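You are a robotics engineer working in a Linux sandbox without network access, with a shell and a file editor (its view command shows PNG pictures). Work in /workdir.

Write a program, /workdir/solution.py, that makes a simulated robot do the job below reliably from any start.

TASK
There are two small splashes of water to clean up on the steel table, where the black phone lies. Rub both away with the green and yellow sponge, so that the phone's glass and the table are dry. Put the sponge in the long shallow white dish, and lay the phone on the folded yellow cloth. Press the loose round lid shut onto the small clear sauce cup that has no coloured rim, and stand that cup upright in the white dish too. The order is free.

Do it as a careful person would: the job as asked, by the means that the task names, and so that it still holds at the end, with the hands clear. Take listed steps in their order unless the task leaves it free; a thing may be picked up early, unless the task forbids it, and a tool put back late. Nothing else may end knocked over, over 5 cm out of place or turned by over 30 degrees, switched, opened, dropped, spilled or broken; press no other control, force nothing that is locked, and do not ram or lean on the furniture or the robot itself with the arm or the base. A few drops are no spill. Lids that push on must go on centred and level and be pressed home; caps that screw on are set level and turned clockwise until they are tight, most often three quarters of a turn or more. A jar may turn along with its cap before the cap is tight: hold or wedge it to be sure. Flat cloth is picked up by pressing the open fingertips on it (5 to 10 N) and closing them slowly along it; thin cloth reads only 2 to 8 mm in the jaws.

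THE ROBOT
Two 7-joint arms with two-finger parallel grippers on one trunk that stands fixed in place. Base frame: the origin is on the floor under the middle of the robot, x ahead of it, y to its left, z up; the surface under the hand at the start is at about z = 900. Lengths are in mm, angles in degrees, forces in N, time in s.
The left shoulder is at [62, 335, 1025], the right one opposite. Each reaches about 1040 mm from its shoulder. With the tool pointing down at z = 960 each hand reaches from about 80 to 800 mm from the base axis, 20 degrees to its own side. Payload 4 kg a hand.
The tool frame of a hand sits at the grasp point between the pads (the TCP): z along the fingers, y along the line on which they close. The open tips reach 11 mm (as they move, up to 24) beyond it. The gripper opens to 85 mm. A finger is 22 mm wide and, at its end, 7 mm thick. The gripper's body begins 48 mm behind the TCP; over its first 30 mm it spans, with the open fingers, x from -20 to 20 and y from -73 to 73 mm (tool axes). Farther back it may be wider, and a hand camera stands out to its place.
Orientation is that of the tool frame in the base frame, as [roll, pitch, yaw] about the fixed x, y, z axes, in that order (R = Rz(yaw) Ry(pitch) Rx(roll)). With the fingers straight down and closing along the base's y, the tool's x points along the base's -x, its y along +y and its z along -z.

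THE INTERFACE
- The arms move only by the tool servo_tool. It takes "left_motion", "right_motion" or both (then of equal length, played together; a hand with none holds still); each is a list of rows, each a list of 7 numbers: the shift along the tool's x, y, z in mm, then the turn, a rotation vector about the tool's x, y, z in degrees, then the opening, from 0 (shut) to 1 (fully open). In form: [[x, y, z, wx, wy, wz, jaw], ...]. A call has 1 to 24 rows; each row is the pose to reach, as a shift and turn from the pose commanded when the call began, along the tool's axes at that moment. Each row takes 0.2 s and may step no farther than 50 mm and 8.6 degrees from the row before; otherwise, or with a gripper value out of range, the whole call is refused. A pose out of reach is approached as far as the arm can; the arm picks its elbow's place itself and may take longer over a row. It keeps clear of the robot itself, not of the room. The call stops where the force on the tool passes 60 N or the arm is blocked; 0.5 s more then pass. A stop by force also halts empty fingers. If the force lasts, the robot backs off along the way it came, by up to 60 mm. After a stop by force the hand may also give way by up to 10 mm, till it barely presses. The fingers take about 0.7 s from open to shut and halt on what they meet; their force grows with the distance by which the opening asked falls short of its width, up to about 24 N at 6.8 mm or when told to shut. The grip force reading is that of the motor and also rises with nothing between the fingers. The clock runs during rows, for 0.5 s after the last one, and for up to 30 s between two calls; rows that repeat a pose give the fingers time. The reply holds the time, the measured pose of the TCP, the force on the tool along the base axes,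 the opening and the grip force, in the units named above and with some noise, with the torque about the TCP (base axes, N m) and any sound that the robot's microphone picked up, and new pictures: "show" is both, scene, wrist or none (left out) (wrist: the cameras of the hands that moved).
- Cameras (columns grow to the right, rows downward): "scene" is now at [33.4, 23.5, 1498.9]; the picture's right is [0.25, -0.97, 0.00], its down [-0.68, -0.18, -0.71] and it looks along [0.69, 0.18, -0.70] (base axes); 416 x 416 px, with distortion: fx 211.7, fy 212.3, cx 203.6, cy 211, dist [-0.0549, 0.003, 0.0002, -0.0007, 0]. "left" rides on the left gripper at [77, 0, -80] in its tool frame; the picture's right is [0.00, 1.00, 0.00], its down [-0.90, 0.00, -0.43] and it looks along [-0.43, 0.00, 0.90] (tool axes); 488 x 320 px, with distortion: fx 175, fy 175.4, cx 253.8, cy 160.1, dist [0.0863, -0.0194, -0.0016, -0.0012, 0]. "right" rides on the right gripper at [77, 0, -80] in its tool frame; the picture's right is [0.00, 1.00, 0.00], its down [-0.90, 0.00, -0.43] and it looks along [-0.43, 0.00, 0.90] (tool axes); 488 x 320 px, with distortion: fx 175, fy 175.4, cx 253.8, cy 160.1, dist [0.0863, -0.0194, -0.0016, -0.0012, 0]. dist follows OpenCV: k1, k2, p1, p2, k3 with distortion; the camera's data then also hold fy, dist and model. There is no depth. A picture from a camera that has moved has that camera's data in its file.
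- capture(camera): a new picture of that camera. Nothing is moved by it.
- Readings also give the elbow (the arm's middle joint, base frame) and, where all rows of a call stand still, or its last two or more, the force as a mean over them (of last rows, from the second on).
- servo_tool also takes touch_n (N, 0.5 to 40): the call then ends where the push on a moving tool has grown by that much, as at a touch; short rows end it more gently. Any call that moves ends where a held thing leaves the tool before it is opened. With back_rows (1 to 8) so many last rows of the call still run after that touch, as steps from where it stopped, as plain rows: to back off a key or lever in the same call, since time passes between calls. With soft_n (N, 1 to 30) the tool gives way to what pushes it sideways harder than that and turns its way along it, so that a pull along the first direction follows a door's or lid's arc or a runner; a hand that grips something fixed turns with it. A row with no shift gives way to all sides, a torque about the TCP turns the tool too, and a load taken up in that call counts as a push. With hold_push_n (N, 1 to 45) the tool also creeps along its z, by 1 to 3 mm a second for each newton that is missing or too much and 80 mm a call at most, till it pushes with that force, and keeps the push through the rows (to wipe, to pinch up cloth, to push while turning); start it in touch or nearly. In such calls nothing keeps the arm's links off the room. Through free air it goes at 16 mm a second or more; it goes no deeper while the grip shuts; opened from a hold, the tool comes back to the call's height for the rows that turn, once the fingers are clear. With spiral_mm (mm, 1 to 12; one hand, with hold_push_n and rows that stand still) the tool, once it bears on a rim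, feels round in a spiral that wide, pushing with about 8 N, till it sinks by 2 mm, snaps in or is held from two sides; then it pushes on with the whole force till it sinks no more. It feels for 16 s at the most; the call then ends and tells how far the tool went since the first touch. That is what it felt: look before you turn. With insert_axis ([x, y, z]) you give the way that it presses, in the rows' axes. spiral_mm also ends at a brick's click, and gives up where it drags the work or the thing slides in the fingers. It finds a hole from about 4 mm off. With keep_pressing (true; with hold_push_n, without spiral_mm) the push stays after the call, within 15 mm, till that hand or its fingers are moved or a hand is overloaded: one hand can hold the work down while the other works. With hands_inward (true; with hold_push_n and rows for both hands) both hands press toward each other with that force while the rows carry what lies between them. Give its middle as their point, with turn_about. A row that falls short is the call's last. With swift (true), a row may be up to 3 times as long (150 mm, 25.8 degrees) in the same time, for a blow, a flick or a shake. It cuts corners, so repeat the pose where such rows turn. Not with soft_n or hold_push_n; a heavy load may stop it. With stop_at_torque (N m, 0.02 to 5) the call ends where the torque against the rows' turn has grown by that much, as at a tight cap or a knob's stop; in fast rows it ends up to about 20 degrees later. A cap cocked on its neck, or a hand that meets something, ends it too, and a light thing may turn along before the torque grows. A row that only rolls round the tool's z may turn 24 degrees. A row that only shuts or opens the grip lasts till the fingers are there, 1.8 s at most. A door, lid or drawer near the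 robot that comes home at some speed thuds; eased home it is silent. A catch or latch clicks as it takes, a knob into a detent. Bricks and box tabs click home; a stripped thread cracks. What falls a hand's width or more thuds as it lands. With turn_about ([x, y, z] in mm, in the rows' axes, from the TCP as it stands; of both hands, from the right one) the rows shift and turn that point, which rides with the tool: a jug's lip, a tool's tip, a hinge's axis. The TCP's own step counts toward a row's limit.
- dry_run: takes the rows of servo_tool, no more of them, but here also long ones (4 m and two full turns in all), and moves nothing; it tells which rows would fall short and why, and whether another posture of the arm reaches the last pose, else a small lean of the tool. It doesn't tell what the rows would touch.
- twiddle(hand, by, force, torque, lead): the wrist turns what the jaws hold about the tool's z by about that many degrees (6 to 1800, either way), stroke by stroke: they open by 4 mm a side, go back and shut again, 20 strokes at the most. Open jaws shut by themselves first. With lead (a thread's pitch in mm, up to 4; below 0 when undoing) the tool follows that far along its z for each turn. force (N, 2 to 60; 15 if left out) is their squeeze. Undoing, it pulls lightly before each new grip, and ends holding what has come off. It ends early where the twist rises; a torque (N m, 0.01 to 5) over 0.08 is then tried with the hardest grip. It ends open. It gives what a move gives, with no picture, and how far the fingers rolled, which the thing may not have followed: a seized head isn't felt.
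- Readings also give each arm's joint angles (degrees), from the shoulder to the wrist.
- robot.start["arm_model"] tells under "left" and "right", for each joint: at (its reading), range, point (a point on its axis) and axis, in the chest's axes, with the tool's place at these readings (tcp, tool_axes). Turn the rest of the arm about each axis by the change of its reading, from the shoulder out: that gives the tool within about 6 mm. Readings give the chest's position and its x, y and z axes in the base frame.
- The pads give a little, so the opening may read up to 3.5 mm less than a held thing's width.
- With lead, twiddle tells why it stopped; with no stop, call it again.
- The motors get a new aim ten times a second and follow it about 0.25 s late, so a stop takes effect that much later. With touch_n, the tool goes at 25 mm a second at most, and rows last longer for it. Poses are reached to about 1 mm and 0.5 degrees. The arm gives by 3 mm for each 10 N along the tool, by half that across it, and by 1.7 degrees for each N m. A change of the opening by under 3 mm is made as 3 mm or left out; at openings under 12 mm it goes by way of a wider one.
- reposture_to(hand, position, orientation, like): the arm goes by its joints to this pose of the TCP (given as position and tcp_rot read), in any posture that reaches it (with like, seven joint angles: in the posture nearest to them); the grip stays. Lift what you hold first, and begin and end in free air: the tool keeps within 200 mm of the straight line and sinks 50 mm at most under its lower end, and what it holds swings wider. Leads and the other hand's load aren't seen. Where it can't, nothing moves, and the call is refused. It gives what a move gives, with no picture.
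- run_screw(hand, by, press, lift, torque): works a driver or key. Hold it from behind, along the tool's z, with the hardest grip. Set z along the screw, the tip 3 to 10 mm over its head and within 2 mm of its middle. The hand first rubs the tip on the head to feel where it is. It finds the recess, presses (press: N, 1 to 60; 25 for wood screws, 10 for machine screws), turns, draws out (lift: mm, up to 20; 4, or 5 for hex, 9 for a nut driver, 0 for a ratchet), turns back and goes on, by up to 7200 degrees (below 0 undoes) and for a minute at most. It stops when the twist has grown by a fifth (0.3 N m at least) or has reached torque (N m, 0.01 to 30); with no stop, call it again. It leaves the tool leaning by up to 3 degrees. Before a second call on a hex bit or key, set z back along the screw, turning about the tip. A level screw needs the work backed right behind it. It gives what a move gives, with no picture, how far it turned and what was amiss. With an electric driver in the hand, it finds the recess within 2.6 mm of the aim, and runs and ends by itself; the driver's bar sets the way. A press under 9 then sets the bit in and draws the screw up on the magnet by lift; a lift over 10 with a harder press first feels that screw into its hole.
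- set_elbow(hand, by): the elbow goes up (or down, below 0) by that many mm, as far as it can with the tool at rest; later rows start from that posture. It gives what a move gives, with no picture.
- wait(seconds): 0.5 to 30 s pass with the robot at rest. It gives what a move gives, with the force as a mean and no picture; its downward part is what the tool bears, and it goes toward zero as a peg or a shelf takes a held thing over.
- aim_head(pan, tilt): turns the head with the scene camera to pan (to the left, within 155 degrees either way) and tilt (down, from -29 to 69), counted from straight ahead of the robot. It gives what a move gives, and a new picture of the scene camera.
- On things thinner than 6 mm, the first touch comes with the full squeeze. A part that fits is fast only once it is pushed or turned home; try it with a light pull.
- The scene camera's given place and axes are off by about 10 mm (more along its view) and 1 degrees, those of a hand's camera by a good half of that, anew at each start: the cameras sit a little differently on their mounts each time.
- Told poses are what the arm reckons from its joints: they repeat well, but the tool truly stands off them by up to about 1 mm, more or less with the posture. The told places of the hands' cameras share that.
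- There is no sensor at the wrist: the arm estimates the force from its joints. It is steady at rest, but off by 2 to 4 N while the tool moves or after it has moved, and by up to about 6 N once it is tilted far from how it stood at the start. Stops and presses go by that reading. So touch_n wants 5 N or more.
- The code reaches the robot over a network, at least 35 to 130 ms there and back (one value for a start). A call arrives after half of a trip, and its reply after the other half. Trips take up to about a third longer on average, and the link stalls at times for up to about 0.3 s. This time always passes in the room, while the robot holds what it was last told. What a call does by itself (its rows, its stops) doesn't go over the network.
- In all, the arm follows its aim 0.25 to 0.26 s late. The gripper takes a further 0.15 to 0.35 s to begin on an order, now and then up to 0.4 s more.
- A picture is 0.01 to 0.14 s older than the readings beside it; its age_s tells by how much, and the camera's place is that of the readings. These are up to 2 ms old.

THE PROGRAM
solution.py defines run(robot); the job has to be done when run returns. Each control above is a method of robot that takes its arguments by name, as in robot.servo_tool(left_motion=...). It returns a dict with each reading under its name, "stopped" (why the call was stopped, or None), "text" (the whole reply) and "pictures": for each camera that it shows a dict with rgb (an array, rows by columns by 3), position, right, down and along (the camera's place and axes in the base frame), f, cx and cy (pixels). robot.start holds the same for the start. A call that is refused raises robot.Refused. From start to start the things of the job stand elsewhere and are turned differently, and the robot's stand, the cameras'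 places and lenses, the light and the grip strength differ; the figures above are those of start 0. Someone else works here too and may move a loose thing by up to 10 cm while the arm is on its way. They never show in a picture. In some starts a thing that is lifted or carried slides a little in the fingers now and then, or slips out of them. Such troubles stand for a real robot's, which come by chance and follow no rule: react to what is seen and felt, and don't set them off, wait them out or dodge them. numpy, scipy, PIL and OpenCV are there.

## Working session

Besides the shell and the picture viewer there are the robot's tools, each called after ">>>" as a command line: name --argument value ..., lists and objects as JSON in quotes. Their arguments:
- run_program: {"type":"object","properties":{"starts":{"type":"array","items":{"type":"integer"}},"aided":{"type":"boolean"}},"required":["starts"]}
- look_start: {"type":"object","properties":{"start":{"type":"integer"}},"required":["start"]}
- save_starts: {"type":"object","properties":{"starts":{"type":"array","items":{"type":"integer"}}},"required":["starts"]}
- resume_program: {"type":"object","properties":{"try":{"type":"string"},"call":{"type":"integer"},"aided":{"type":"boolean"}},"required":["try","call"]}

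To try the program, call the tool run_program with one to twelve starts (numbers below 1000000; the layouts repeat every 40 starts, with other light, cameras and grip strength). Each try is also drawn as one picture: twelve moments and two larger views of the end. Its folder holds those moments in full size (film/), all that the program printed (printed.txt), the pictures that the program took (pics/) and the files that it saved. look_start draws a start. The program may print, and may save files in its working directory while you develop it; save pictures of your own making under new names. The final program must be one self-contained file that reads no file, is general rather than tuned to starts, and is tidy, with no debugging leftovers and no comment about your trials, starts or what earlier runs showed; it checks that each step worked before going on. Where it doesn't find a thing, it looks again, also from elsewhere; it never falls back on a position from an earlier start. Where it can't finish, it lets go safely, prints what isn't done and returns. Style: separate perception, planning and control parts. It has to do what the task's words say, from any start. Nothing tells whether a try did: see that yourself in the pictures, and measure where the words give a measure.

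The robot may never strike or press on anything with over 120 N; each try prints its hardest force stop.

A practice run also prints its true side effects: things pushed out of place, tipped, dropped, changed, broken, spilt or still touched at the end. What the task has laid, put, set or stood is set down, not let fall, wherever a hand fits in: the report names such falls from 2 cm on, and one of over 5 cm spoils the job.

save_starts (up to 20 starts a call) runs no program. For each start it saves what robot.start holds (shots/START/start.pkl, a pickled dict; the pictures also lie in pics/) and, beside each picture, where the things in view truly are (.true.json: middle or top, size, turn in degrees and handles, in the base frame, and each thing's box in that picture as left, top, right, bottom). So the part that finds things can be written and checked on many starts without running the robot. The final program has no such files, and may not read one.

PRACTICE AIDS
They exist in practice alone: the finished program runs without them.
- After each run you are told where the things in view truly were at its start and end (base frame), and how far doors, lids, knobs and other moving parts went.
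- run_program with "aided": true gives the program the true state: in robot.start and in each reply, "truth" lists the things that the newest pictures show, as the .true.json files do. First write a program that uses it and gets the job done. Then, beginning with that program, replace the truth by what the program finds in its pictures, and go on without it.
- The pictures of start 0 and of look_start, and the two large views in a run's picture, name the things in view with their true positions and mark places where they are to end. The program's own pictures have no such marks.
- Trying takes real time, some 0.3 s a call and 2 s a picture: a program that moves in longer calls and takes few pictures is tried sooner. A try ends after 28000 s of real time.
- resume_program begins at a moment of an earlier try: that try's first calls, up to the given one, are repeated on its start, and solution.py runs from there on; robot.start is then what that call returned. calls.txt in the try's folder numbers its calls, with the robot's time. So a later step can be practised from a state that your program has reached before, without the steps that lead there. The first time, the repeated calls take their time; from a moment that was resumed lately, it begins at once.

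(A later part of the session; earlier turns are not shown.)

```bash
cd /workdir; cat src/20_perception.py
```

```text
# ======================================================================================
# Perception
# ======================================================================================

TONES = {  # weights of the logarithms of red, green and blue
    "light": (0.25, 0.5, 0.25), "dark": (-0.25, -0.5, -0.25), "cream": (1.5, 0.5, -1.0),
    "green": (-1.0, 1.0, 0.0), "yellow": (0.0, 1.0, -1.0), "wet": (-1.25, 0.0, 0.25)}


class View:
    """A picture from a hand camera, with the camera's pose corrected for its true mount."""

    def __init__(self, hand, picture, tcp, tool, opening, mount):
        self.hand, self.tcp, self.tool, self.opening = hand, tcp, tool, opening
        self.colours = np.log(np.asarray(picture["rgb"], np.float32) + 10)
        self.told_origin = np.array(picture["position"], float)
        told = np.array([picture["right"], picture["down"], picture["along"]], float).T
        self.told_axes = Rotation.from_matrix(told).as_matrix()
        self.focal = picture["f"], picture.get("fy", picture["f"])
        self.centre = picture["cx"], picture["cy"]
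        self.dist = np.array(picture.get("dist", np.zeros(5)), float)
        self.set_mount(mount)
        self.colours -= np.median(self.colours[self.clear > 0], axis=0)

    def pose(self, mount):
        """The camera's origin and axes for a mount error (shift and turn, in its own axes)."""
        turn = Rotation.from_rotvec(np.radians(mount[3:])).as_matrix()
        return self.told_origin + self.told_axes @ mount[:3], self.told_axes @ turn

    def set_mount(self, mount):
        self.origin, self.axes = self.pose(mount)
        self.clear = np.ones(self.colours.shape[:2], np.uint8)
        tip, half = tip_reach(self.opening), self.opening / 2
        pad = [(12, half, tip), (-12, half, tip), (12, half + 10, tip),
               (12, half, tip - 38), (-12, half, tip - 38), (14, half + 20, tip - 38)]
        links = [(20, half - 8, tip - 38), (-20, half - 8, tip - 38), (20, half + 22, tip - 36),
                 (20, 78, -65), (20, 8, -70), (-20, 8, -70)]
        body = [(36, 0, -66), (36, 40, -66), (-20, 0, -66), (-20, 40, -66)]
        for part in (pad, links, body):
            for side in (-1, 1):
                self._hide(self.tcp + (np.array(part, float) * [1, side, 1]) @ self.tool.T)

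    def _hide(self, corners):
        hull = cv2.convexHull(np.stack(self.project(corners), -1).astype(np.int32))
        cv2.fillConvexPoly(self.clear, hull, 0)
        cv2.polylines(self.clear, [hull], True, 0, 9)

    def hide(self, thing):
        """Leave out the part of the picture that a held thing covers."""
        points, normals = thing.outline(10.0)
        self._hide(np.concatenate([at_height(points + 5 * normals, thing.base + height)
                                   for height in (0.0, thing.shape.height)]))

    def project(self, points):
        local = (points - self.origin) @ self.axes
        depth = np.maximum(local[..., 2], 1e-3)
        x, y = np.clip(local[..., 0] / depth, -9, 9), np.clip(local[..., 1] / depth, -9, 9)
        k1, k2, p1, p2, k3 = self.dist
        r2 = np.minimum(x * x + y * y, 3.2)
        radial = 1 + r2 * (k1 + r2 * (k2 + r2 * k3))
        u = x * radial + 2 * p1 * x * y + p2 * (r2 + 2 * x * x)
        v = y * radial + p1 * (r2 + 2 * y * y) + 2 * p2 * x * y
        return ((self.focal[0] * u + self.centre[0]).astype(np.float32),
                (self.focal[1] * v + self.centre[1]).astype(np.float32))

    def share_seen(self, thing, pose):
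        """How much of the thing's outline would be in clear view with the hand at another pose."""
        points = at_height(thing.outline(8.0)[0], thing.base + thing.shape.top)
        u, v = self.project(self.tcp + ((points - pose.xyz) @ pose.axes @ self.tool.T)[None])
        return cv2.remap(self.clear, u, v, cv2.INTER_NEAREST).mean()

    def pixel_size(self, z):
        return (self.origin[2] - z) / self.focal[0]

    def sample(self, points, tone, spacing=0.0):
        """A tone at a 2-D array of points, and which of the points are in clear view."""
        level = self.colours @ np.float32(TONES[tone])
        pixels = spacing / self.pixel_size(points[..., 2].mean())
        if pixels > 1.3:
            level = blur(level, 0.4 * pixels)
        u, v = self.project(points)
        return (cv2.remap(level, u, v, cv2.INTER_CUBIC, borderMode=cv2.BORDER_REPLICATE),
                cv2.remap(self.clear, u, v, cv2.INTER_NEAREST) > 0)


class Grid:
    """A level raster over a part of the table; rows run along x, columns along y."""

    def __init__(self, area, cell):
        self.cell = cell
        xs, ys = np.arange(area[0], area[1], cell), np.arange(area[2], area[3], cell)
        self.xy = np.stack(np.meshgrid(xs, ys, indexing="ij"), -1)

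    @classmethod
    def around(cls, xy, radius, cell):
        return cls((xy[0] - radius, xy[0] + radius, xy[1] - radius, xy[1] + radius), cell)

    def render(self, view, z, tone):
        return view.sample(at_height(self.xy, z), tone, self.cell)

    def value(self, layer, points):
        cells = np.round((np.asarray(points)[..., :2] - self.xy[0, 0]) / self.cell).astype(int)
        cells = np.clip(cells, 0, np.array(layer.shape) - 1)
        return layer[cells[..., 0], cells[..., 1]]


def blur(image, sigma):
    return cv2.GaussianBlur(image, (0, 0), sigma)


def slopes(image):
    return np.stack([cv2.Sobel(image, cv2.CV_32F, 0, 1), cv2.Sobel(image, cv2.CV_32F, 1, 0)], -1) / 8


def sharp_slopes(level):
    """The slope of a raster along x and y, without the steel's soft highlights."""
    fine = slopes(blur(level, 0.9))
    sharp = fine - 0.8 * slopes(blur(level, 3.0))
    agreement = np.sum(fine * sharp, axis=-1) / (np.sum(sharp * sharp, axis=-1) + 1e-9)
    return sharp * np.clip(agreement, 0, 1)[..., None]


def unsigned(vectors):
    """Vectors with their angles doubled, which makes opposite directions alike."""
    x, y = vectors[..., 0], vectors[..., 1]
    return np.stack([x * x - y * y, 2 * x * y], -1) / (np.hypot(x, y)[..., None] + 1e-9)


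def edge_field(views, grid, shape, base, others):
    """Inward directions of the edges that could be the shape's, and which cells were seen at all.

    The views are averaged, the steep ones counting most; reflections move between them and so
    fade.  The edges of the other things are left out.
    """
    field = np.zeros(grid.xy.shape, np.float32)
    weights, count = np.zeros((2,) + grid.xy.shape[:2], np.float32)
    for view in views:
        level, seen = grid.render(view, base + shape.top, shape.tone)
        slope = sharp_slopes(level)
        slope /= np.linalg.norm(slope, axis=-1, keepdims=True) + 0.008
        coloured = cv2.dilate(level, np.ones((5, 5), np.uint8)) > shape.contrast
        slant = np.linalg.norm(grid.xy - view.origin[:2], axis=-1) / (view.origin[2] - base)
        weight = seen / (0.15 + slant ** 2) ** 2
        field += (unsigned(slope) if shape.milky else slope) * (weight * coloured)[..., None]
        weights += weight
        count += seen
    for other in others:
        field[other.distance(grid.xy) < 8] = 0
    trust = np.minimum(count / min(3, (len(views) + 1) // 2), 1)
    return field * (trust / (weights + 1e-6))[..., None], np.minimum(count, 1)


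def match_outline(views, shape, grid, yaws, base, doubt, others=()):
    """The place on the grid where the views bear out the shape's outline best, less a doubt."""
    field, seen = edge_field(views, grid, shape, base, others)
    half = math.ceil(shape.radius / grid.cell) + 1

    def mean_along(layer, points, weights):
        kernel = np.zeros((2 * half + 1, 2 * half + 1), np.float32)
        np.add.at(kernel, tuple(np.round(points / grid.cell).astype(int).T + half), weights / len(points))
        return cv2.filter2D(layer, -1, kernel, borderType=cv2.BORDER_CONSTANT)

    best = None
    for yaw in yaws:
        points, normals = Thing(shape, np.zeros(2), yaw).outline(grid.cell / 2)
        inward = unsigned(normals) if shape.milky else -normals
        scores = sum(mean_along(field[..., axis], points, inward[:, axis]) for axis in (0, 1))
        scores = scores / np.maximum(mean_along(seen, points, 1.0), 0.6) - doubt
        peak = np.unravel_index(scores.argmax(), scores.shape)
        if best is None or scores[peak] > best.score:
            best = Thing(shape, grid.xy[peak], float(yaw), base, float(scores[peak]))
    return best


def match_near(views, thing, reach, cell, turn=0.0):
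    """The best match within `reach` of where the thing is believed to be."""
    shape = thing.shape
    grid = Grid.around(thing.xy, shape.radius + reach + 6 * cell, cell)
    steps = 0 if shape.round else math.ceil(turn * shape.half_length / (90 * cell))
    yaws = thing.yaw + turn * np.arange(-steps, steps + 1) / max(steps, 1)
    too_far = np.linalg.norm(grid.xy - thing.xy, axis=-1) > reach
    return match_outline(views, shape, grid, yaws, thing.base, 2.0 * too_far)


def trace_outline(view, thing, reach):
    """Edge points near the thing's outline: their rays in camera axes, heights and flares."""
    shape = thing.shape
    points, normals = thing.outline(2.5)
    slant = np.sum((view.origin[:2] - points) * normals, axis=1) / (view.origin[2] - thing.base)
    facing = slant > shape.flare / shape.height
    heights, flares = thing.base + np.where(facing, shape.foot, shape.top), facing * shape.flare
    points = points + normals * flares[:, None]
    step, margin = view.pixel_size(thing.base + shape.top) / 4, 8
    count = math.ceil(reach / step) + margin
    offsets = step * np.arange(-count, count + 1)
    lines = points[:, None] + normals[:, None] * offsets[:, None]
    level, seen = view.sample(at_height(lines, heights[:, None]), shape.tone)
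    fall = -np.gradient(cv2.GaussianBlur(level, (0, 0), 2.5, sigmaY=0.7), axis=1) * 4
    fall = abs(fall) if shape.milky else fall
    peak = fall[:, margin:-margin].argmax(axis=1) + margin
    before, top, after = (fall[np.arange(len(points)), peak + k] for k in (-1, 0, 1))
    good = seen.all(axis=1) & (top > 0.012) & (top >= before) & (top >= after)
    offset = offsets[peak] + step * 0.5 * (after - before) / np.maximum(2 * top - before - after, 1e-9)
    edge = at_height(points + normals * offset[:, None], heights)[good]
    return (edge - view.origin) @ view.axes, heights[good], flares[good]


def moved(thing, change):
    return replace(thing, xy=thing.xy + change[:2], yaw=thing.yaw + change[2])


def edge_misfit(thing, change, origin, axes, edge):
    """How far traced edge points lie outside the outline, once that is shifted, turned and grown."""
    rays, heights, flares = edge
    rays = rays @ axes.T
    points = origin[:2] + rays[:, :2] * ((heights - origin[2]) / rays[:, 2])[:, None]
    return moved(thing, change).distance(points) - flares - change[3]


def refine(views, thing):
    """Fit the thing's place to its edges, to a fraction of a pixel."""
    for reach in (4.0, 2.5):
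        edges = [(view.origin, view.axes, trace_outline(view, thing, reach)) for view in views]

        def misfit(change):
            return np.concatenate([edge_misfit(thing, change, *edge) for edge in edges]
                                  + [change / [5, 5, 5, 0.5]])

        thing = moved(thing, least_squares(misfit, np.zeros(4), loss="cauchy", f_scale=0.5).x)
    return thing


def calibrate(views, things):
    """The mount errors of the hand cameras, from how the things' outlines shift between views."""
    hands = sorted({view.hand for view in views})
    edges = []
    for view in views:
        for index, thing in enumerate(things):
            local = match_near([view], thing, 25.0, 2.5, turn=4.0)
            if local.score > thing.shape.least_score:
                edges.append((view, index, trace_outline(view, refine([view], local), 2.5)))

    def unpack(values):
        mounts = dict(zip(hands, values[:6 * len(hands)].reshape(-1, 6)))
        return mounts, values[6 * len(hands):].reshape(-1, 4)

    def misfit(values):
        mounts, changes = unpack(values)
        poses = {view: view.pose(mounts[view.hand]) for view in views}
        parts = [edge_misfit(things[index], changes[index], *poses[view], edge)
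                 for view, index, edge in edges]
        parts += [mount / [5, 5, 8, 0.6, 0.6, 0.6] for mount in mounts.values()]
        return np.concatenate(parts + [(changes / [30, 30, 10, 0.5]).ravel()])

    values = np.zeros(6 * len(hands) + 4 * len(things))
    for scale in (4.0, 0.7):
        values = least_squares(misfit, values, loss="cauchy", f_scale=scale, max_nfev=15).x
    return unpack(values)[0]


def median_over(layers):
    """The median of (layer, seen) pairs for each cell, and the number of views that saw it."""
    stack = np.sort([np.where(seen, layer, np.inf) for layer, seen in layers], axis=0)
    count = np.isfinite(stack).sum(axis=0)
    middle = np.take_along_axis(stack, (np.maximum(count - 1, 0) // 2)[None], axis=0)[0]
    return np.where(count > 0, middle, 0).astype(np.float32), count


class TableMap:
    """Where the table is free: the smooth steel that the things stand on, up to any clutter."""

    def __init__(self, views, things):
        self.grid = grid = Grid(WORK_AREA, 2.5)
        renders = [grid.render(view, TABLE, "light") for view in views]
        roughness, count = median_over([(np.linalg.norm(sharp_slopes(level), axis=-1), seen)
                                        for level, seen in renders])
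        roughness = blur(roughness, 1.5)
        gap = np.min([thing.distance(grid.xy) for thing in things], axis=0)
        beside = (gap > 25) & (gap < 50)
        smooth = (count > 1) & (roughness < 2.5 * np.percentile(roughness[beside], 40))
        labels, _ = ndimage.label(ndimage.binary_opening(smooth, iterations=4))
        self.free = labels == np.bincount(labels[beside & (labels > 0)]).argmax()
        first_rows = self.free.argmax(axis=0)[self.free.any(axis=0)]
        self.front = grid.xy[0, 0, 0] + grid.cell * np.percentile(first_rows, 25)
        self.add(things)
        ring = np.float32(abs(np.linalg.norm(Grid.around((0, 0), 71, grid.cell).xy, axis=-1) - 60) < 10)
        self._openness = cv2.filter2D(np.float32(self.free), -1, ring / ring.sum(),
                                      borderType=cv2.BORDER_CONSTANT)

    def _depth(self, mask):
        return ndimage.distance_transform_edt(mask) * self.grid.cell

    def add(self, things):
        """Count the places of these things as table."""
        on_table = self.grid.xy[..., 0] > self.front
        for thing in things:
            self.free |= thing.distance(self.grid.xy) < 35
        self.free &= on_table
        self._room, self._clutter = self._depth(self.free), self._depth(self.free | ~on_table)

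    def openness(self, points):
        """The share of table in the surroundings of a small thing that would stand at these points."""
        return self.grid.value(self._openness, points)

    def room(self, points):
        """Distance of points from clutter and from the table's edge."""
        return self.grid.value(self._room, points)

    def clutter(self, points):
        return self.grid.value(self._clutter, points)


def find_splash(views, things, table):
    """The water on the table: a blob with a sharp edge all round, darker and bluer than steel."""
    grid = Grid(WORK_AREA, 2.5)
    field, _ = edge_field(views, grid, SPLASH, TABLE, things)
    near, far = round(14 / grid.cell), round(48 / grid.cell)
    rays = []
    for angle in np.arange(0, 360, 15):
        ray = np.zeros((2 * far + 1, 2 * far + 1), np.uint8)
        ray[tuple(np.round(far + np.outer(direction(angle), np.arange(near, far, 0.5))).astype(int))] = 1
        rays.append(cv2.dilate(field @ np.float32(-direction(angle)), ray, borderValue=0))
    scores = blur(np.sort(rays, axis=0)[2:14].mean(axis=0), 2.0)
    blueness, _ = median_over([grid.render(view, TABLE, "green") for view in views])
    scores *= np.clip((blur(blueness, 5.0) - blur(blueness, 16.0)) / 0.01, 0, 1)
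    scores *= np.clip((table.openness(grid.xy) - 0.55) / 0.25, 0, 1)
    peak = np.unravel_index(scores.argmax(), scores.shape)
    return Thing(SPLASH, grid.xy[peak], score=float(scores[peak]))


def wet_spot(views, surface):
    """The strongest trace of water on the phone's glass or around the table's splash."""
    shape = surface.shape
    grid = Grid.around(surface.xy, shape.radius + 50, 1.5)
    water = replace(SPLASH, top=shape.height, tone="light" if shape is PHONE else "wet")
    field, _ = edge_field(views, grid, water, surface.base, ())
    trace = blur(np.linalg.norm(field, axis=-1), 1.5)
    trace[surface.distance(grid.xy) > (-9 if shape is PHONE else 25)] = 0
    peak = np.unravel_index(trace.argmax(), trace.shape)
    return Thing(SPLASH, grid.xy[peak], base=surface.base + shape.height, score=float(trace[peak]))


class Scene:
    """What is known of the table and the things on it, kept up to date from the pictures."""

    def __init__(self):
        self.things = {}
        self.mounts = {hand: np.zeros(6) for hand in SHOULDERS}
        self.table = None

    def __getitem__(self, shape):
        if shape not in self.things:
            raise Trouble(f"the {shape.name} was not found")
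        return self.things[shape]

    def solids(self, *but):
        return [thing for shape, thing in self.things.items() if shape.height and shape not in but]

    def support(self, shape, xy):
        """The dish or the cloth, if a thing of this shape would stand on one of them there."""
        for holder in (DISH, CLOTH):
            if shape not in (DISH, CLOTH) and holder in self.things and self[holder].distance(xy) < -20:
                return holder
        return None

    def level(self, shape, xy):
        return TABLE + {DISH: DISH_FLOOR, CLOTH: CLOTH.height, None: 0.0}[self.support(shape, xy)]

    def match(self, views, shape, near=None, refuted=()):
        """The best match of a shape at any turn, around a place or anywhere on the table."""
        cell = max(2.0 if near is not None else 2.5, shape.half_width / 12)
        grid = Grid(WORK_AREA, cell) if near is None else Grid.around(near, shape.radius + 135, cell)
        doubt = np.zeros(grid.xy.shape[:2])
        if near is not None:
            doubt += np.minimum(np.linalg.norm(grid.xy - near, axis=-1), 130) / 1300
        if self.table is not None and shape.round:
            doubt += self.table.openness(grid.xy) < 0.5
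        others = [thing for thing in self.solids(shape) if thing.shape not in (DISH, CLOTH)]
        for other in others + list(refuted):
            doubt += other.distance(grid.xy) < 0.5 * shape.half_width
        yaws = [0.0] if shape.round else np.arange(0, 180, 90 * cell / shape.half_length)
        on_cloth = np.zeros(doubt.shape, bool)
        if CLOTH in self.things and shape not in (DISH, CLOTH):
            on_cloth = self[CLOTH].distance(grid.xy) < -20
        matches = [match_outline(views, shape, grid, yaws, base, doubt + ~part, others)
                   for base, part in ((TABLE, ~on_cloth), (TABLE + CLOTH.height, on_cloth)) if part.any()]
        best = max(matches, key=lambda thing: thing.score)
        return refine(views, replace(best, base=self.level(shape, best.xy)))

    def update(self, views, shape):
        """Find a thing again in close views, around its last place; whether it was found."""
        thing = self.match(views, shape, self[shape].xy)
        if thing.score > shape.least_score:
            self.things[shape] = thing
        return thing.score > shape.least_score

    def survey(self, views, shapes):
        """Find the likeliest places of things in views of the whole table."""
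        for shape in shapes:
            self.things.pop(shape, None)
        for shape in shapes:
            self.things[shape] = self.match(views, shape)

    def first_survey(self, views):
        """Find everything, and with the things as marks, the cameras' true mounts."""
        self.table, self.things = None, {}
        for shapes in ((CLOTH, SPONGE, PHONE, DISH), (LID, CUP)):
            self.survey(views, shapes)
            self.mounts.update(calibrate(views, self.solids(CLOTH, CUP)))
            for view in views:
                view.set_mount(self.mounts[view.hand])
            for shape, thing in self.things.items():
                self.things[shape] = refine(views, match_near(views, thing, 20.0, 2.5, turn=4.0))
            self.table = self.table or TableMap(views, self.solids())
        self.things[SPLASH] = find_splash(views, self.solids(), self.table)
        self.table.add(self.things.values())


def see_hold(view, hold, pose):
    """How a thing really sits in the hand, or None if it is not there."""
    thing = match_near([view], hold.thing(pose), 25.0, 1.5, turn=12.0)
    if thing.score < thing.shape.least_score:
        return None
    thing = refine([view], thing)
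    view.hide(thing)
    return replace(hold, offset=(thing.xy - pose.xyz[:2]) @ turn2(pose.heading),
                   turn=0.0 if hold.shape.round else thing.yaw - pose.heading)
```

```bash
cd /workdir; cat src/30_planning.py src/40_control.py
```

```text
# ======================================================================================
# Planning
# ======================================================================================

REACH = (300.0, 715.0)  # of the wrist from the shoulder
MOST_TWIST = 150.0      # of the heading from the arm's own direction
LEANS = (12.0, 20.0, 26.0, 31.0, 36.0, 41.0)
LIFT = 35.0             # things are carried at least this high
STROKE = 40.0           # the sponge goes this far from the middle of a splash
NEVER = 1000.0


@dataclass(frozen=True)
class Grip:
    width: float    # the opening with the thing between the pads
    squeeze: float  # the opening asked for
    tips: float     # height of the fingertips over the thing's base
    level: float    # height at which the pads bear on it


GRIPS = {SPONGE: Grip(47.0, 44.0, 11.0, 22.0), PHONE: Grip(74.0, 60.0, 1.0, 4.5),
         LID: Grip(78.0, 70.0, 1.0, 4.5), SHUT_CUP: Grip(78.0, 73.0, 20.0, 38.0)}


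def fingertip(opening, lean):
    """The lowest edge of the fingers from the TCP: how far along the heading and how far down."""
    tip, (cos, sin) = tip_reach(opening), direction(lean)
    return tip * sin - FINGER_WIDTH / 2 * cos, tip * cos + FINGER_WIDTH / 2 * sin


def central_hold(shape, hand, lean):
    """The hold with the thing's middle in the middle of what the leaning pads touch of it."""
    grip, (cos, sin) = GRIPS[shape], direction(lean)
    ahead, down = fingertip(grip.width, lean)
    over = grip.level - grip.tips
    rear = -over * sin / cos
    front = min(over * cos / sin, rear + FINGER_WIDTH / cos)
    return Hold(shape, hand, lean, np.array([ahead + (rear + front) / 2, 0.0]), grip.tips + down)


def arm_direction(hand, xy):
    return bearing(xy[:2] - SHOULDERS[hand][:2])


def untwisted(hand, pose):
    """The same pose, with its heading counted the way that the wrist can turn."""
    along = arm_direction(hand, pose.xyz)
    return replace(pose, heading=along + wrap(pose.heading - along))


def wrist(hand, pose):
    return pose.backed(WRIST_TO_TCP).xyz - SHOULDERS[hand]


def within_reach(hand, pose):
    """The pose, drawn toward the shoulder on its level as far as the arm needs."""
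    arm = wrist(hand, pose)
    out, most = np.linalg.norm(arm[:2]), math.sqrt(REACH[1] ** 2 - arm[2] ** 2)
    return pose.shifted(at_height(arm[:2] * min(0.0, most / out - 1), 0.0))


def hand_points(pose):
    """Points on the lower parts of the open hand."""
    tip, half = tip_reach(FULL_OPENING), FULL_OPENING / 2
    finger = [(x, side * y, z) for side in (-1, 1) for x in (-11, 0, 11)
              for y, z in ((half, tip), (half + 7, tip), (half + 10, tip - 18), (half + 20, tip - 38))]
    body = [(x, y, z) for x, z in ((-20, -48), (20, -48), (-40, -90)) for y in range(-72, 73, 24)]
    return pose.xyz + np.array(finger + body) @ pose.axes.T


def gap(obstacle, points):
    """The least distance of points from a thing, negative inside it."""
    side = obstacle.distance(points) - obstacle.shape.flare
    if obstacle.shape is DISH:
        side = abs(side + DISH_WALL / 2) - DISH_WALL / 2
    over = points[:, 2] - obstacle.base - obstacle.shape.height
    return np.where((side > 0) & (over > 0), np.hypot(side, over), np.maximum(side, over)).min()


def reach_cost(hand, pose, spare=0.0):
    stretch = np.linalg.norm(wrist(hand, pose))
    twist = abs(wrap(pose.heading - arm_direction(hand, pose.xyz)))
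    if not REACH[0] < stretch < REACH[1] - spare or twist > MOST_TWIST:
        return NEVER
    return max(0.0, stretch + spare - 670) / 30 + (twist / 80) ** 2


def hand_cost(scene, hold, thing, spare=0.0):
    """How awkward it is to have the hand on a thing at this place; NEVER if it can't be."""
    pose = hold.pose(thing)
    cost = reach_cost(hold.hand, pose.shifted(LIFT * UP), spare)
    if cost >= NEVER:
        return NEVER
    points = hand_points(pose)
    obstacles = [other for other in scene.solids(thing.shape)
                 if other.base + other.shape.height > thing.base + 8]
    room = min([gap(other, points) for other in obstacles] + [20.0])
    clutter = scene.table.clutter(points).min()
    return cost + max(0.0, 12 - room) / 3 + max(0.0, 20 - clutter) / 10 if room > 1 else NEVER


@dataclass(frozen=True)
class Goal:
    """Places of which a held thing should reach one, each with its drawback."""
    places: list
    spare: float = 0.0  # reach to keep in hand there

    def best(self, scene, hold):
        """The cost of the best place for this hold, and the place; None for it if none will do."""
        best = NEVER, None
        for drawback, place in sorted(self.places, key=lambda entry: entry[0]):
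            if drawback >= best[0]:
                break
            cost = drawback + hand_cost(scene, hold, place, self.spare)
            if cost < best[0]:
                best = cost, place
        return best


def turned(thing, step=15):
    return [replace(thing, yaw=thing.yaw + turn) for turn in range(0, 360, step)]


def body_room(scene, thing):
    """The gap between a thing at this place and the others around it."""
    points = at_height(thing.outline(8.0)[0], thing.base + 1)
    return min([gap(other, points) for other in scene.solids(thing.shape)
                if other.base + other.shape.height > thing.base + 1] + [100.0])


def onto_cup(scene):
    cup = scene[CUP]
    return Goal([(0.0, place) for place in turned(Thing(LID, cup.xy, 0.0, cup.base + LID_SEAT))])


def into_dish(scene, shape):
    """The cup goes to the end away from the water, which leaves the nearer end for the sponge."""
    dish, places = scene[DISH], []
    away = np.sign(direction(dish.yaw) @ (dish.xy - scene[PHONE].xy))
    for along in (-70, -58, -40, -20, 20, 40, 58, 70):
        middle = Thing(shape, dish.xy + along * direction(dish.yaw), dish.yaw, dish.base + DISH_FLOOR)
        for place in turned(middle):
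            room = body_room(scene, place)
            drawback = max(0.0, 14 - room) / 3
            if shape is SHUT_CUP:
                drawback += 0.5 * (along * away < 0) + max(0.0, 58 - abs(along)) / 4
            if room > 4:
                places.append((drawback, place))
    return Goal(places)


def onto_cloth(scene):
    cloth = scene[CLOTH]
    shifts = [np.zeros(2)] + [15 * direction(angle) for angle in range(0, 360, 60)]
    return Goal([(np.linalg.norm(shift) / 8, place) for shift in shifts for place in
                 turned(Thing(PHONE, cloth.xy + shift, cloth.yaw, cloth.base + CLOTH.height))])


def onto_water(scene, surface):
    sponge = Thing(SPONGE, surface.xy, 0.0, surface.base + surface.shape.height)
    return Goal([(max(0.0, STROKE - body_room(scene, place)) / 20, place) for place in turned(sponge)],
                spare=STROKE - 10)


def onto_table(scene, thing):
    """Free spots, best those near the thing that both hands reach with ease."""
    spots = Grid(WORK_AREA, 30.0).xy.reshape(-1, 2)
    room = np.min([other.distance(spots) - 30 for other in scene.things.values()
                   if other.shape is not thing.shape] + [scene.table.room(spots)], axis=0)
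    farthest = np.max([np.linalg.norm(spots - shoulder[:2], axis=1) for shoulder in SHOULDERS.values()], axis=0)
    drawbacks = (np.maximum(0, farthest - 650) / 30 + np.linalg.norm(spots - thing.xy, axis=1) / 200
                 + np.maximum(0, thing.shape.radius + 20 - room) / 4)
    return Goal([(drawbacks[index], place) for index in np.argsort(drawbacks)[:15]
                 for place in turned(Thing(thing.shape, spots[index]), 30)])


def plan_pick(scene, thing, goals):
    """The hold and the hand's pose for a thing that serve the most goals best, or None."""
    best = NEVER, None
    for hand in SHOULDERS:
        for lean in LEANS:
            hold = central_hold(thing.shape, hand, lean)
            ways = Goal([(0.0, way) for way in turned(thing, 15 if thing.shape.round else 180)])
            cost, way = ways.best(scene, hold)
            if way is not None:
                cost += ((lean - 24) / 12) ** 2
                cost += sum(min(goal.best(scene, hold)[0], 100 / rank) for rank, goal in enumerate(goals, 1))
                if cost < best[0]:
                    best = cost, (hold, untwisted(hand, hold.pose(way)))
    return best[1]


def plan_pull(scene, thing):
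    """For a flat thing out of reach: a hand, its pose hooked behind it, and the pull; or None."""
    best = NEVER, None
    for distance in (60.0, 90.0, 120.0, 160.0):
        for way in turned(thing, 180):
            pull = -distance * direction(way.yaw - 90)
            passing = [replace(thing, xy=thing.xy + part * pull) for part in (0.3, 0.6, 1.0)]
            if min(body_room(scene, place) for place in passing) < 5 or not plan_pick(scene, passing[-1], []):
                continue
            for hand in SHOULDERS:
                for lean in LEANS[1:]:
                    ahead, down = fingertip(FULL_OPENING, lean)
                    behind = thing.shape.half_width + 14
                    hook = Hold(thing.shape, hand, lean, np.array([ahead - behind, 0.0]), down + 2.5, 90.0)
                    cost = hand_cost(scene, hook, way) + lean / 20 + abs(distance - 100) / 50
                    if cost < best[0]:
                        best = cost, (hand, untwisted(hand, hook.pose(way)), pull * (1 + 12 / distance))
    return best[1]


def carry_level(scene, thing, place):
    """How high a thing's base has to pass on the straight way to a place."""
    way = np.linspace(thing.xy, place.xy, 30)
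    tops = [other.base + other.shape.height for other in scene.solids(thing.shape)
            if other.distance(way).min() < max(thing.shape.radius, 55) + 20]
    return max([TABLE + LIFT] + [top + (16 if thing.shape is SPONGE else 10) for top in tops])


def plan_lookouts(scene, hold, view, target, place):
    """Places for a held thing, over the table and near its goal, that bring a target into view."""
    here = hold.thing(Pose(view.tcp, place.yaw - hold.turn, hold.lean))
    options = []
    for shift in [np.zeros(2)] + [far * direction(angle) for far in (60, 90, 130, 170)
                                  for angle in range(0, 360, 30)]:
        spot = replace(place, xy=place.xy + shift, base=max(here.base, TABLE + LIFT))
        pose = hold.pose(spot)
        if reach_cost(hold.hand, pose) < NEVER:
            detour = np.linalg.norm(spot.xy - here.xy) + 2 * np.linalg.norm(shift)
            risk = max(0.0, hold.shape.radius + 10 - scene.table.room(spot.xy))
            options.append((detour / 1200 + risk / 40 - view.share_seen(target, pose), spot))
    chosen = []
    for _, spot in sorted(options, key=lambda entry: entry[0]):
        if all(np.linalg.norm(spot.xy - other.xy) > 55 for other in chosen):
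            chosen.append(spot)
    return chosen[:3]


def camera_over(hand, xy, height, heading):
    """The pose that has the hand camera over a spot, or leaning out toward it if that is far."""
    for lean in (CAMERA_LEAN, 32.0, 40.0):
        pose = Pose(at_height(xy, TABLE + height), heading, lean)
        pose = pose.shifted(-pose.axes @ CAMERA_IN_TOOL)
        if np.linalg.norm(wrist(hand, pose)) < REACH[1]:
            break
    return untwisted(hand, within_reach(hand, pose))


def nearer_hand(xy):
    return min(SHOULDERS, key=lambda hand: np.linalg.norm(SHOULDERS[hand][:2] - xy))


def plan_views(hand, thing):
    """Poses for close looks at a thing, from above and then from either side."""
    along, height = arm_direction(hand, thing.xy), 150 + 0.7 * thing.shape.radius + thing.base - TABLE
    return [camera_over(hand, thing.xy - 15 * direction(along) + aside * direction(along + 90),
                        height + abs(aside) / 2, along - aside / 3) for aside in (0.0, 55.0, -55.0)]


def plan_survey(hand):
    """Poses that together show the table; their headings differ, to reveal the camera's mount."""
    spots = {"right": ((450, -170, -10), (640, -190, -25), (700, -30, 30), (560, 20, 75), (420, 0, 25)),
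             "left": ((430, 380, 10), (600, 330, 30), (690, 120, -25), (540, 60, -75), (400, 170, -20))}
    return [camera_over(hand, (x, y), 330.0, heading) for x, y, heading in spots[hand]]


def parking(hand):
    return Pose(np.array([340.0, 1.45 * SHOULDERS[hand][1], 1200.0]), 0.0, 0.0)


def plan_travel(hand, start, end):
    """Waypoints for an empty hand: over the clutter, unless the way is short."""
    if np.linalg.norm((end.xyz - start.xyz)[:2]) < 130 and abs(end.heading - start.heading) < 45:
        level = max(start.xyz[2], end.xyz[2])
    else:
        level = max(start.xyz[2], end.xyz[2], TABLE + 150)
    return [within_reach(hand, pose.shifted((level - pose.xyz[2]) * UP)) for pose in (start, end)] + [end]


# ======================================================================================
# Control
# ======================================================================================

class Arm:
    """One arm with its gripper and camera."""

    def __init__(self, robot, hand):
        self.robot, self.hand = robot, hand
        roll = robot.start[f"{hand}_joint angles"][6] * (1 if hand == "right" else -1)
        self.pose = Pose(np.zeros(3), arm_direction(hand, robot.start[f"{hand}_position"]) + roll, 0.0)
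        self.asked = FULL_OPENING
        self._read(robot.start)

    def _read(self, reply):
        self.tool = Rotation.from_euler("xyz", reply[f"{self.hand}_tcp_rot"], degrees=True).as_matrix()
        heading = self.pose.heading + wrap(bearing(self.tool[:, 1]) + 90 - self.pose.heading)
        lean = bearing((-self.tool[2, 2], self.tool[:2, 2] @ direction(heading)))
        self.pose = Pose(np.array(reply[f"{self.hand}_position"], float), heading, lean)
        self.force = np.array(reply[f"{self.hand}_force"], float)
        self.opening = reply[f"{self.hand}_opening"]
        self.snapped = "snap" in reply["text"] or "click" in reply["text"]

    def _send(self, steps, **options):
        """Run rows of (shift in the base frame, turn in the tool's); why they stopped, or None."""
        rows = [[*map(float, shift @ self.tool), *map(float, turn), self.asked / FULL_OPENING]
                for shift, turn in steps]
        reply = self.robot.servo_tool(**{f"{self.hand}_motion": rows}, **options)
        self._read(reply)
        return reply["stopped"]

    def _follow(self, waypoints, step, **options):
        poses, last = [], self.pose
        for pose in waypoints:
            turn = abs(pose.heading - last.heading) + abs(pose.lean - last.lean)
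            count = math.ceil(max(np.linalg.norm(pose.xyz - last.xyz) / step, turn / min(7.0, 2 + step / 6)))
            poses += [last.toward(pose, (index + 1) / count) for index in range(count)]
            last = pose
        for first in range(0, len(poses), 22):
            stopped = self._send([(pose.xyz - self.pose.xyz,
                                   Rotation.from_matrix(self.tool.T @ pose.axes).as_rotvec(degrees=True))
                                  for pose in poses[first:first + 22]], **options)
            if stopped:
                return stopped
        return None

    def move(self, *waypoints, step=38.0):
        """Go through free air, by at most `step` in each row."""
        stopped = self._follow(waypoints, step)
        if stopped or np.linalg.norm(self.pose.xyz - waypoints[-1].xyz) > 15:
            raise Trouble(f"the {self.hand} arm did not arrive ({stopped or 'out of reach'})")

    def feel(self, pose, force, step=2.0):
        """Go slowly toward a pose; whether something was touched on the way."""
        return self._stopped_by_touch(self._follow([pose], step, touch_n=force))

    def nudge(self, shifts, **options):
        """Shift the aim of a hand that is in touch with something; whether it met resistance."""
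        return self._stopped_by_touch(self._send([(shift, np.zeros(3)) for shift in shifts], **options))

    def _stopped_by_touch(self, stopped):
        if stopped and "as much as was asked" not in stopped:
            raise Trouble(f"the {self.hand} arm {stopped}")
        return bool(stopped)

    def grip(self, opening):
        self.asked = opening
        self._send([(np.zeros(3), np.zeros(3))] * 2)

    def look(self, mount):
        picture = self.robot.capture(camera=self.hand)["pictures"][self.hand]
        return View(self.hand, picture, self.pose.xyz, self.tool, self.opening, mount)
```

```bash
cd /workdir; cat src/50_task.py; cat dev/hook.py; cat dev/build.sh dev/tr.sh dev/sub.py
```

```text
# ======================================================================================
# The job
# ======================================================================================

HOVER = 70.0        # a hand looks at what it will take from this far back
SNAP_FORCE = 19.0   # the most that a lid in the fingers is pressed with
STILL = {CUP: 2.0, DISH: 4.0, PHONE: 4.0, CLOTH: 10.0}  # two looks at a thing at rest agree so well
WET = 0.9
ROUNDS = 14


class Hands:
    """The skills that the job is made of.  One arm works while the other stands aside."""

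    def __init__(self, robot):
        self.arms = {hand: Arm(robot, hand) for hand in SHOULDERS}
        self.scene = Scene()
        self.arm = None
        self.hold = None

    def park(self, arm):
        arm.move(*plan_travel(arm.hand, arm.pose, parking(arm.hand)))

    def travel(self, hand, pose):
        if self.arm not in (None, self.arms[hand]):
            self.park(self.arm)
        self.arm = self.arms[hand]
        self.arm.move(*plan_travel(hand, self.arm.pose, pose))

    def look(self):
        """A view from the working hand, which also shows how a held thing sits in it."""
        view = self.arm.look(self.scene.mounts[self.arm.hand])
        if self.hold is not None:
            hold = see_hold(view, self.hold, self.arm.pose)
            if hold is None or self.arm.opening < self.arm.asked + 1.0:
                raise Trouble(f"the {self.hold.shape.name} is not in the hand")
            self.hold = hold
        return view

    def views_from(self, hand, poses):
        views = []
        for pose in poses:
            self.travel(hand, pose)
            views.append(self.look())
        return views

    def survey_views(self):
        return [view for hand in ("left", "right") for view in self.views_from(hand, plan_survey(hand))]

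    def inspect(self, shape):
        """Look closely at a thing, from up to three sides; whether it was found."""
        hand = nearer_hand(self.scene[shape].xy)
        return any(self.scene.update(self.views_from(hand, [pose]), shape)
                   for pose in plan_views(hand, self.scene[shape]))

    def held(self):
        return self.hold.thing(self.arm.pose)

    def pick(self, shape, goals):
        """Take a thing with the hand and the lean that suit its goals, and lift it."""
        hold, pose = self.line_up(shape, goals)
        arm, grip, thing = self.arm, GRIPS[shape], self.scene[shape]
        if arm.feel(pose.backed(8), 8.0, step=5.0) or arm.feel(pose, 8.0):
            raise Trouble(f"the fingers met something on their way to the {shape.name}")
        seen = match_near([self.look()], thing, 15.0, 1.5, turn=6.0)
        if seen.score < shape.least_score or seen.apart(thing) > 6:
            raise Trouble(f"the {shape.name} is no longer between the fingers")
        arm.grip(grip.squeeze)
        if not max(grip.squeeze + 1.0, grip.width - 4) < arm.opening < grip.width + 4:
            raise Trouble(f"the fingers closed to {arm.opening} mm on the {shape.name}")
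        self.hold = hold
        self.carry(thing)
        return self.look()

    def line_up(self, shape, goals):
        """Bring a hand over a thing until a look from there confirms the planned hold."""
        for _ in range(5):
            thing = self.scene[shape]
            plan = plan_pick(self.scene, thing, goals)
            if plan is None:
                self.pull_closer(shape)
                continue
            hold, pose = plan
            self.travel(hold.hand, pose.backed(HOVER))
            if not (self.scene.update([self.look()], shape) or self.inspect(shape)):
                raise Trouble(f"the {shape.name} is not where it was")
            seen = self.scene[shape]
            if seen.apart(thing) < 8 and self.arm.hand == hold.hand:
                turn = 0.0 if shape.round else wrap(seen.yaw - pose.heading, 180)
                pose = hold.pose(replace(seen, yaw=pose.heading + turn))
                self.arm.move(pose.backed(HOVER - 25))
                return hold, pose
        raise Trouble(f"no hand gets a hold on the {shape.name}")

    def pull_closer(self, shape):
        """Hook the open fingers behind a thing that is out of reach and slide it nearer."""
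        for _ in range(3):
            thing = self.scene[shape]
            plan = plan_pull(self.scene, thing)
            if plan is None:
                break
            hand, pose, pull = plan
            self.travel(hand, pose.backed(HOVER + 20))
            if self.scene.update([self.look()], shape) and self.scene[shape].apart(thing) < 4:
                self.arm.move(pose.backed(30))
                if self.arm.feel(pose.backed(8), 8.0, step=5.0) or self.arm.feel(pose, 8.0):
                    break
                end = pose.shifted(at_height(pull, 0.0))
                self.arm.move(end, step=10.0)
                self.arm.move(end.shifted(at_height(-0.08 * pull, 0.0)), end.shifted(HOVER * UP), step=15.0)
                self.scene.things[shape] = replace(thing, xy=thing.xy + pull)
                self.inspect(shape)
                return
        raise Trouble(f"the {shape.name} is out of reach")

    def carry(self, place):
        """Bring the held thing over a place, as low as the things on the way allow."""
        hand, here = self.hold.hand, self.held()
        level = max(carry_level(self.scene, here, place), place.base + 10)
        over = untwisted(hand, self.hold.pose(replace(place, base=level)))
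        if np.linalg.norm(place.xy - here.xy) < 5 and here.base < level - 10:
            over = replace(over, heading=self.arm.pose.heading)
        raised = replace(self.arm.pose, lean=self.hold.lean).shifted(max(0.0, level - here.base) * UP)
        self.arm.move(within_reach(hand, raised), step=10.0)
        self.arm.move(over.shifted(max(0.0, here.base - level) * UP), over, step=24.0)

    def sight(self, view, shape, place):
        """With a thing in the hand, look for another near the place where the held one will go."""
        for spot in plan_lookouts(self.scene, self.hold, view, self.scene[shape], place):
            self.carry(spot)
            view = self.look()
            if self.scene.update([view], shape):
                return view
        raise Trouble(f"the {shape.name} is not where it was")

    def bring(self, target, make_goal):
        """Carry the held thing over the best place that a target offers; None if out of reach."""
        view = self.look()
        for _ in range(5):
            place = make_goal().best(self.scene, self.hold)[1]
            if place is None:
                return None
            before = self.scene[target]
            view = self.sight(view, target, place)
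            if self.scene[target].apart(before) < STILL[target]:
                break
        place = make_goal().best(self.scene, self.hold)[1]
        if place is not None:
            self.carry(place)
            self.look()
            self.carry(place)
        return place

    def lower(self, place, spare=8.0):
        """Lower the held thing on to a place; how far over it the touch came, or None."""
        pose = untwisted(self.hold.hand, self.hold.pose(place))
        if not (self.arm.feel(pose.shifted(9 * UP), 6.0, step=5.0)
                or self.arm.feel(pose.shifted(-spare * UP), 5.0, step=1.2)):
            return None
        return self.held().base - place.base

    def release(self):
        thing = self.held()
        self.arm.grip(FULL_OPENING)
        self.hold = None
        self.scene.things[thing.shape] = replace(thing, base=self.scene.level(thing.shape, thing.xy))
        self.arm.move(self.arm.pose.backed(HOVER), step=12.0)

    def set_down(self, place):
        touch = self.lower(place, 12.0)
        if touch is None or touch > 8:
            raise Trouble(f"the {place.shape.name} did not come to rest at the expected height")
        self.release()

    def set_aside(self):
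        """Put the held thing on a free spot of the table, where either hand can take it."""
        place = onto_table(self.scene, self.held()).best(self.scene, self.hold)[1]
        if place is None:
            raise Trouble(f"there is no free spot for the {self.hold.shape.name}")
        self.carry(place)
        self.set_down(place)

    def deliver(self, target, make_goal):
        """Set the held thing down on its target, or aside for the other hand if that is too far."""
        shape = self.hold.shape
        place = self.bring(target, make_goal)
        if place is None:
            self.set_aside()
        else:
            self.set_down(place)
        if not (self.scene.update([self.look()], shape) or self.inspect(shape)):
            raise Trouble(f"the {shape.name} is not where it was put")

    def let_go(self):
        """Free the working hand after trouble, without letting anything fall."""
        arm = self.arm
        if arm is None:
            return
        if self.hold is not None and arm.opening > arm.asked + 1.0:
            try:
                self.set_aside()
                return
            except (Trouble, arm.robot.Refused):
                arm.feel(arm.pose.shifted((TABLE - 5 - self.held().base) * UP), 5.0)
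        self.hold = None
        arm.grip(FULL_OPENING)
        arm.move(arm.pose.backed(HOVER), step=12.0)


class Job(Hands):
    """The steps of the job, each chosen from what the scene shows to be still undone."""

    def __init__(self, robot):
        super().__init__(robot)
        self.wet = [PHONE, SPLASH]
        self.checked = False

    def begin(self):
        for arm in self.arms.values():
            arm.move(replace(arm.pose, xyz=at_height(arm.pose.xyz[:2], 1200.0)), parking(arm.hand))
        views = self.survey_views()
        self.scene.first_survey(views)
        for shape in (LID, CUP):
            self.confirm(views, shape)

    def confirm(self, views, shape):
        """Check a faint thing from close by, and try the next likeliest places if it isn't there."""
        refuted = []
        for _ in range(4):
            if self.inspect(shape):
                return
            refuted.append(self.scene[shape])
            self.scene.things[shape] = self.scene.match(views, shape, refuted=refuted)
        del self.scene.things[shape]

    def rests_on(self, shape, holder):
        thing = self.scene.things.get(shape)
        return thing is not None and self.scene.support(shape, thing.xy) is holder

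    def undone(self):
        """What is still to do, in words, with the step that does it."""
        steps = [("the lid is not on the cup", self.shut_cup, SHUT_CUP not in self.scene.things),
                 ("the cup is not in the dish", self.stow_cup, not self.rests_on(SHUT_CUP, DISH)),
                 ("the water is not wiped up", self.wipe_up, bool(self.wet)),
                 ("the sponge is not in the dish", self.wipe_up, not self.rests_on(SPONGE, DISH)),
                 ("the phone is not on the cloth", self.stow_phone, not self.rests_on(PHONE, CLOTH)),
                 ("the result is not checked", self.check, not self.checked)]
        return [(words, step) for words, step, open_ in steps if open_]

    def shut_cup(self):
        self.pick(LID, [onto_cup(self.scene)])
        self.fit_lid()

    def fit_lid(self):
        place = self.bring(CUP, lambda: onto_cup(self.scene))
        if place is None:
            self.set_aside()
            return
        touch = self.lower(place, 5.0)
        if touch is None or touch > 3.5:
            raise Trouble("the lid did not sit down level on the cup")
        rest = self.arm.force[2] - 5.0
        for _ in range(10):
            self.arm.nudge([-step * UP for step in (0.8, 1.6, 2.4)])
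            if self.arm.snapped or self.arm.force[2] - rest > SNAP_FORCE:
                break
        self.arm.nudge([step * UP for step in np.linspace(2, 10, 5)])
        self.hold = replace(self.hold, shape=SHUT_CUP, rise=self.hold.rise + LID_SEAT)
        del self.scene.things[LID], self.scene.things[CUP]
        self.release()

    def stow_cup(self):
        self.pick(SHUT_CUP, [into_dish(self.scene, SHUT_CUP)])
        self.deliver(DISH, lambda: into_dish(self.scene, SHUT_CUP))

    def wipe_up(self):
        scene = self.scene
        self.pick(SPONGE, [onto_water(scene, scene[shape]) for shape in self.wet] + [into_dish(scene, SPONGE)])
        for shape in list(self.wet):
            if self.rub_phone() if shape is PHONE else self.rub_table():
                self.wet.remove(shape)
        if self.wet:
            self.set_aside()
        else:
            self.deliver(DISH, lambda: into_dish(scene, SPONGE))

    def rub(self, place, ease, along, across):
        """Press the sponge on a place, ease off by so much, and rub round in an ellipse."""
        if self.lower(place, 12.0) is None:
            raise Trouble("the sponge did not meet the surface")
        self.arm.nudge([ease * UP])
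        angles = np.arange(1, 25) * 30.0
        sizes = np.minimum(1, np.minimum(angles, angles[::-1] - 30) / 120)
        for _ in range(2):
            self.arm.nudge([at_height(size * direction(angle) @ [along, across], 0.0)
                            for angle, size in zip(angles, sizes)])
        self.carry(self.held())

    def rub_table(self):
        place = onto_water(self.scene, self.scene[SPLASH]).best(self.scene, self.hold)[1]
        if place is None:
            return False
        for along, across in ((20, 20), (25, STROKE), (STROKE, 12)):
            self.carry(place)
            self.rub(place, 0.0, along * direction(place.yaw), across * direction(place.yaw + 90))
            self.look()
        return True

    def rub_phone(self):
        for ease in (4.0, 2.5):
            place = self.bring(PHONE, lambda: onto_water(self.scene, self.scene[PHONE]))
            if place is None:
                return False
            yaw = self.scene[PHONE].yaw
            self.rub(place, ease, 32 * direction(yaw), 10 * direction(yaw + 90))
        return True

    def check_dry(self, shape):
        hand = nearer_hand(self.scene[shape].xy)
        views = self.views_from(hand, plan_views(hand, self.scene[shape]))
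        if shape is PHONE and not self.scene.update(views, PHONE):
            raise Trouble("the phone is not where it was")
        if wet_spot(views, self.scene[shape]).score > WET:
            self.wet.append(shape)

    def stow_phone(self):
        for shape in (SPLASH, PHONE):
            self.check_dry(shape)
        if not self.wet:
            self.pick(PHONE, [onto_cloth(self.scene)])
            self.deliver(CLOTH, lambda: onto_cloth(self.scene))

    def check(self):
        for shape in (CLOTH, PHONE, DISH, SHUT_CUP, SPONGE):
            if not self.inspect(shape):
                raise Trouble(f"the {shape.name} is not where it was")
        self.checked = True

    def recover(self):
        self.let_go()
        views = self.survey_views()
        small = (SHUT_CUP,) if SHUT_CUP in self.scene.things else (LID, CUP)
        self.scene.survey(views, (CLOTH, DISH, SPONGE, PHONE) + small)
        for shape in small:
            self.confirm(views, shape)


def run(robot):
    job = Job(robot)
    job.begin()
    troubled = False
    for _ in range(ROUNDS):
        try:
            if troubled:
                job.recover()
            troubled = False
            if not job.undone():
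                break
            job.undone()[0][1]()
        except (Trouble, robot.Refused) as trouble:
            print(f"Trouble: {trouble}.")
            troubled = True
    if troubled:
        job.let_go()
    job.park(job.arm)
    for words, _ in job.undone():
        print(f"Not done: {words}.")


# ---------------- development hook (not part of the final file) ----------------
import pickle, traceback, sys, time as _time
np.set_printoptions(suppress=True, linewidth=200, precision=1)
_LOG = []; _TXT = open('trace.txt', 'w'); _TRUTH = {}
_NAMES = {'sponge':'sponge','phone':'mobile phone','dish':'ladle rest','lid':'sauce cup lid','cup':'sauce cup','cloth':'folded cleaning cloth','shut cup':'sauce cup lid'}
_state = {'n': 0, 't': 0, 'ctx': []}
def _say(*a):
    print(f"{_state['n']:3d} {_state['t']:6.1f}", '  ' * len(_state['ctx']), *a, file=_TXT, flush=True)
def _desc(th):
    if th is None: return 'None'
    s = f"{th.shape.name} {th.xy} yaw {th.yaw:.0f} base {th.base:.1f} s={th.score:.2f}"
    t = _TRUTH.get(_NAMES.get(th.shape.name))
    if t: s += f" err {th.xy - t['centre'][:2]} z {t['centre'][2]} tilt {t.get('tilt')}"
    return s
class _Robot:
    def __init__(s, r): s.r = r; s.start = r.start; s.Refused = r.Refused
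    def __getattr__(s, name):
        def call(**kw):
            rep = getattr(s.r, name)(**kw); _state['n'] += 1
            if rep.get('time') is not None: _state['t'] = rep['time']
            for t in rep.get('truth', []) or []:
                if 'centre' in t:
                    o = _TRUTH.get(t['name'])
                    if o and np.linalg.norm(np.array(o['centre']) - t['centre']) > 3 and t['name'] in _NAMES.values():
                        _say('   truth moved', t['name'], o['centre'], '->', t['centre'], t.get('tilt', ''))
                    _TRUTH[t['name']] = t
            s.last = rep
            if name == 'servo_tool':
                h = 'left' if 'left_motion' in kw else 'right'
                ex = [l for l in rep['text'].split('\n') if l and not l.startswith(('left', 'right', 'chest', 'head', 'time'))]
                if ex or rep['stopped'] or 'touch_n' in kw or _state['ctx'][-1:] in (['fit_lid'], ['rub'], ['press_lid']):
                    _say('.', h[0], np.array(rep[h + '_position']), 'F', np.array(rep[h + '_force']), 'w', rep[h + '_opening'], rep['stopped'] or '', [e[:150] for e in ex if not e.lower().startswith('stopped')] or '')
            return rep
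        return call
_look = Arm.look
def _logged_look(self, mount):
    v = _look(self, mount); rep = self.robot.last
    pic = dict(rep['pictures'][self.hand]); del pic['rgb']
    _LOG.append(dict(n=_state['n'], hand=self.hand, pic=pic, pose=(self.pose.xyz, self.pose.heading, self.pose.lean), tool=self.tool, opening=self.opening, mount=mount, ctx=list(_state['ctx']), truth=dict(_TRUTH)))
    return v
Arm.look = _logged_look
def _wrap(owner, name, show=None):
    f = owner[name] if isinstance(owner, dict) else getattr(owner, name, None)
    if f is None: return
    def g(*a, **k):
        if show is None: _say(name, *[x.name if isinstance(x, Shape) else _desc(x) if isinstance(x, Thing) else '' for x in a[1:]])
        _state['ctx'].append(name)
        try: r = f(*a, **k)
        except Exception as e:
            if not getattr(e, 'told', 0): _say('!!', repr(e)); e.told = 1
            raise
        finally: _state['ctx'].pop()
        if show: _say(name, '->', show(r, *a))
        return r
    if isinstance(owner, dict): owner[name] = g
    else: setattr(owner, name, g)
for _n in 'begin shut_cup fit_lid press_lid stow_cup wipe_up rub rub_table rub_phone check_dry stow_phone check recover pick pull_closer sight set_aside set_down let_go inspect'.split(): _wrap(Job, _n)
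_wrap(Job, 'lower', lambda r, *a: r if r is None else round(r, 1))
_wrap(Scene, 'match', lambda r, *a: _desc(r))
_wrap(Scene, 'first_survey', lambda r, s, v: f"{s.mounts} " + ' | '.join(_desc(t) for t in s.things.values()))
_wrap(globals(), 'see_hold', lambda r, v, h, p: r and f"off {r.offset} turn {r.turn:.1f} w {v.opening} " + _desc(r.thing(p)))
_wrap(globals(), 'wet_spot', lambda r, v, s: s.shape.name + ' ' + _desc(r))
_wrap(Job, 'line_up', lambda r, *a: f"{r[0].hand} lean {r[0].lean} heading {r[1].heading:.0f} stretch {np.linalg.norm(wrist(r[0].hand, r[1])):.0f}")
_run = run
def run(robot):
    t0 = _time.process_time()
    try: _run(_Robot(robot))
    except Exception: _say(traceback.format_exc()); print('CRASH', traceback.format_exc()[-400:])
    _say('end, cpu', round(_time.process_time() - t0))
    pickle.dump(_LOG, open('log.pkl', 'wb'))
#!/bin/bash
cd /workdir; cat src/*.py > solution.py
[ "$1" = final ] || cat dev/hook.py >> solution.py
python -c "import ast;ast.parse(open('solution.py').read())"; wc -l solution.py
#!/bin/bash
# tr.sh rundir [from] [to]
sed -e 's/stopped in row [0-9]* ([a-z]* hand): the force on the tool changed by as much as was asked.*as the tool got/TOUCH/' -e 's/  */ /g' /workdir/runs/$1/trace.txt | awk -v a=${2:-0} -v b=${3:-9999} '($1+0>=a && $1+0<=b)' | cut -c1-${4:-170}
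def sub(p,*pairs):
    p='/workdir/src/'+[f for f in __import__('os').listdir('/workdir/src') if f.startswith(str(p))][0]
    s=open(p).read()
    for a,b in pairs:
        assert s.count(a)==1,(p,a,s.count(a)); s=s.replace(a,b)
    open(p,'w').write(s)
def between(p,a,b,new):
    p='/workdir/src/'+[f for f in __import__('os').listdir('/workdir/src') if f.startswith(str(p))][0]
    s=open(p).read(); i=s.index(a); j=s.index(b,i+1) if b else len(s)
    open(p,'w').write(s[:i]+new+s[j:])
```

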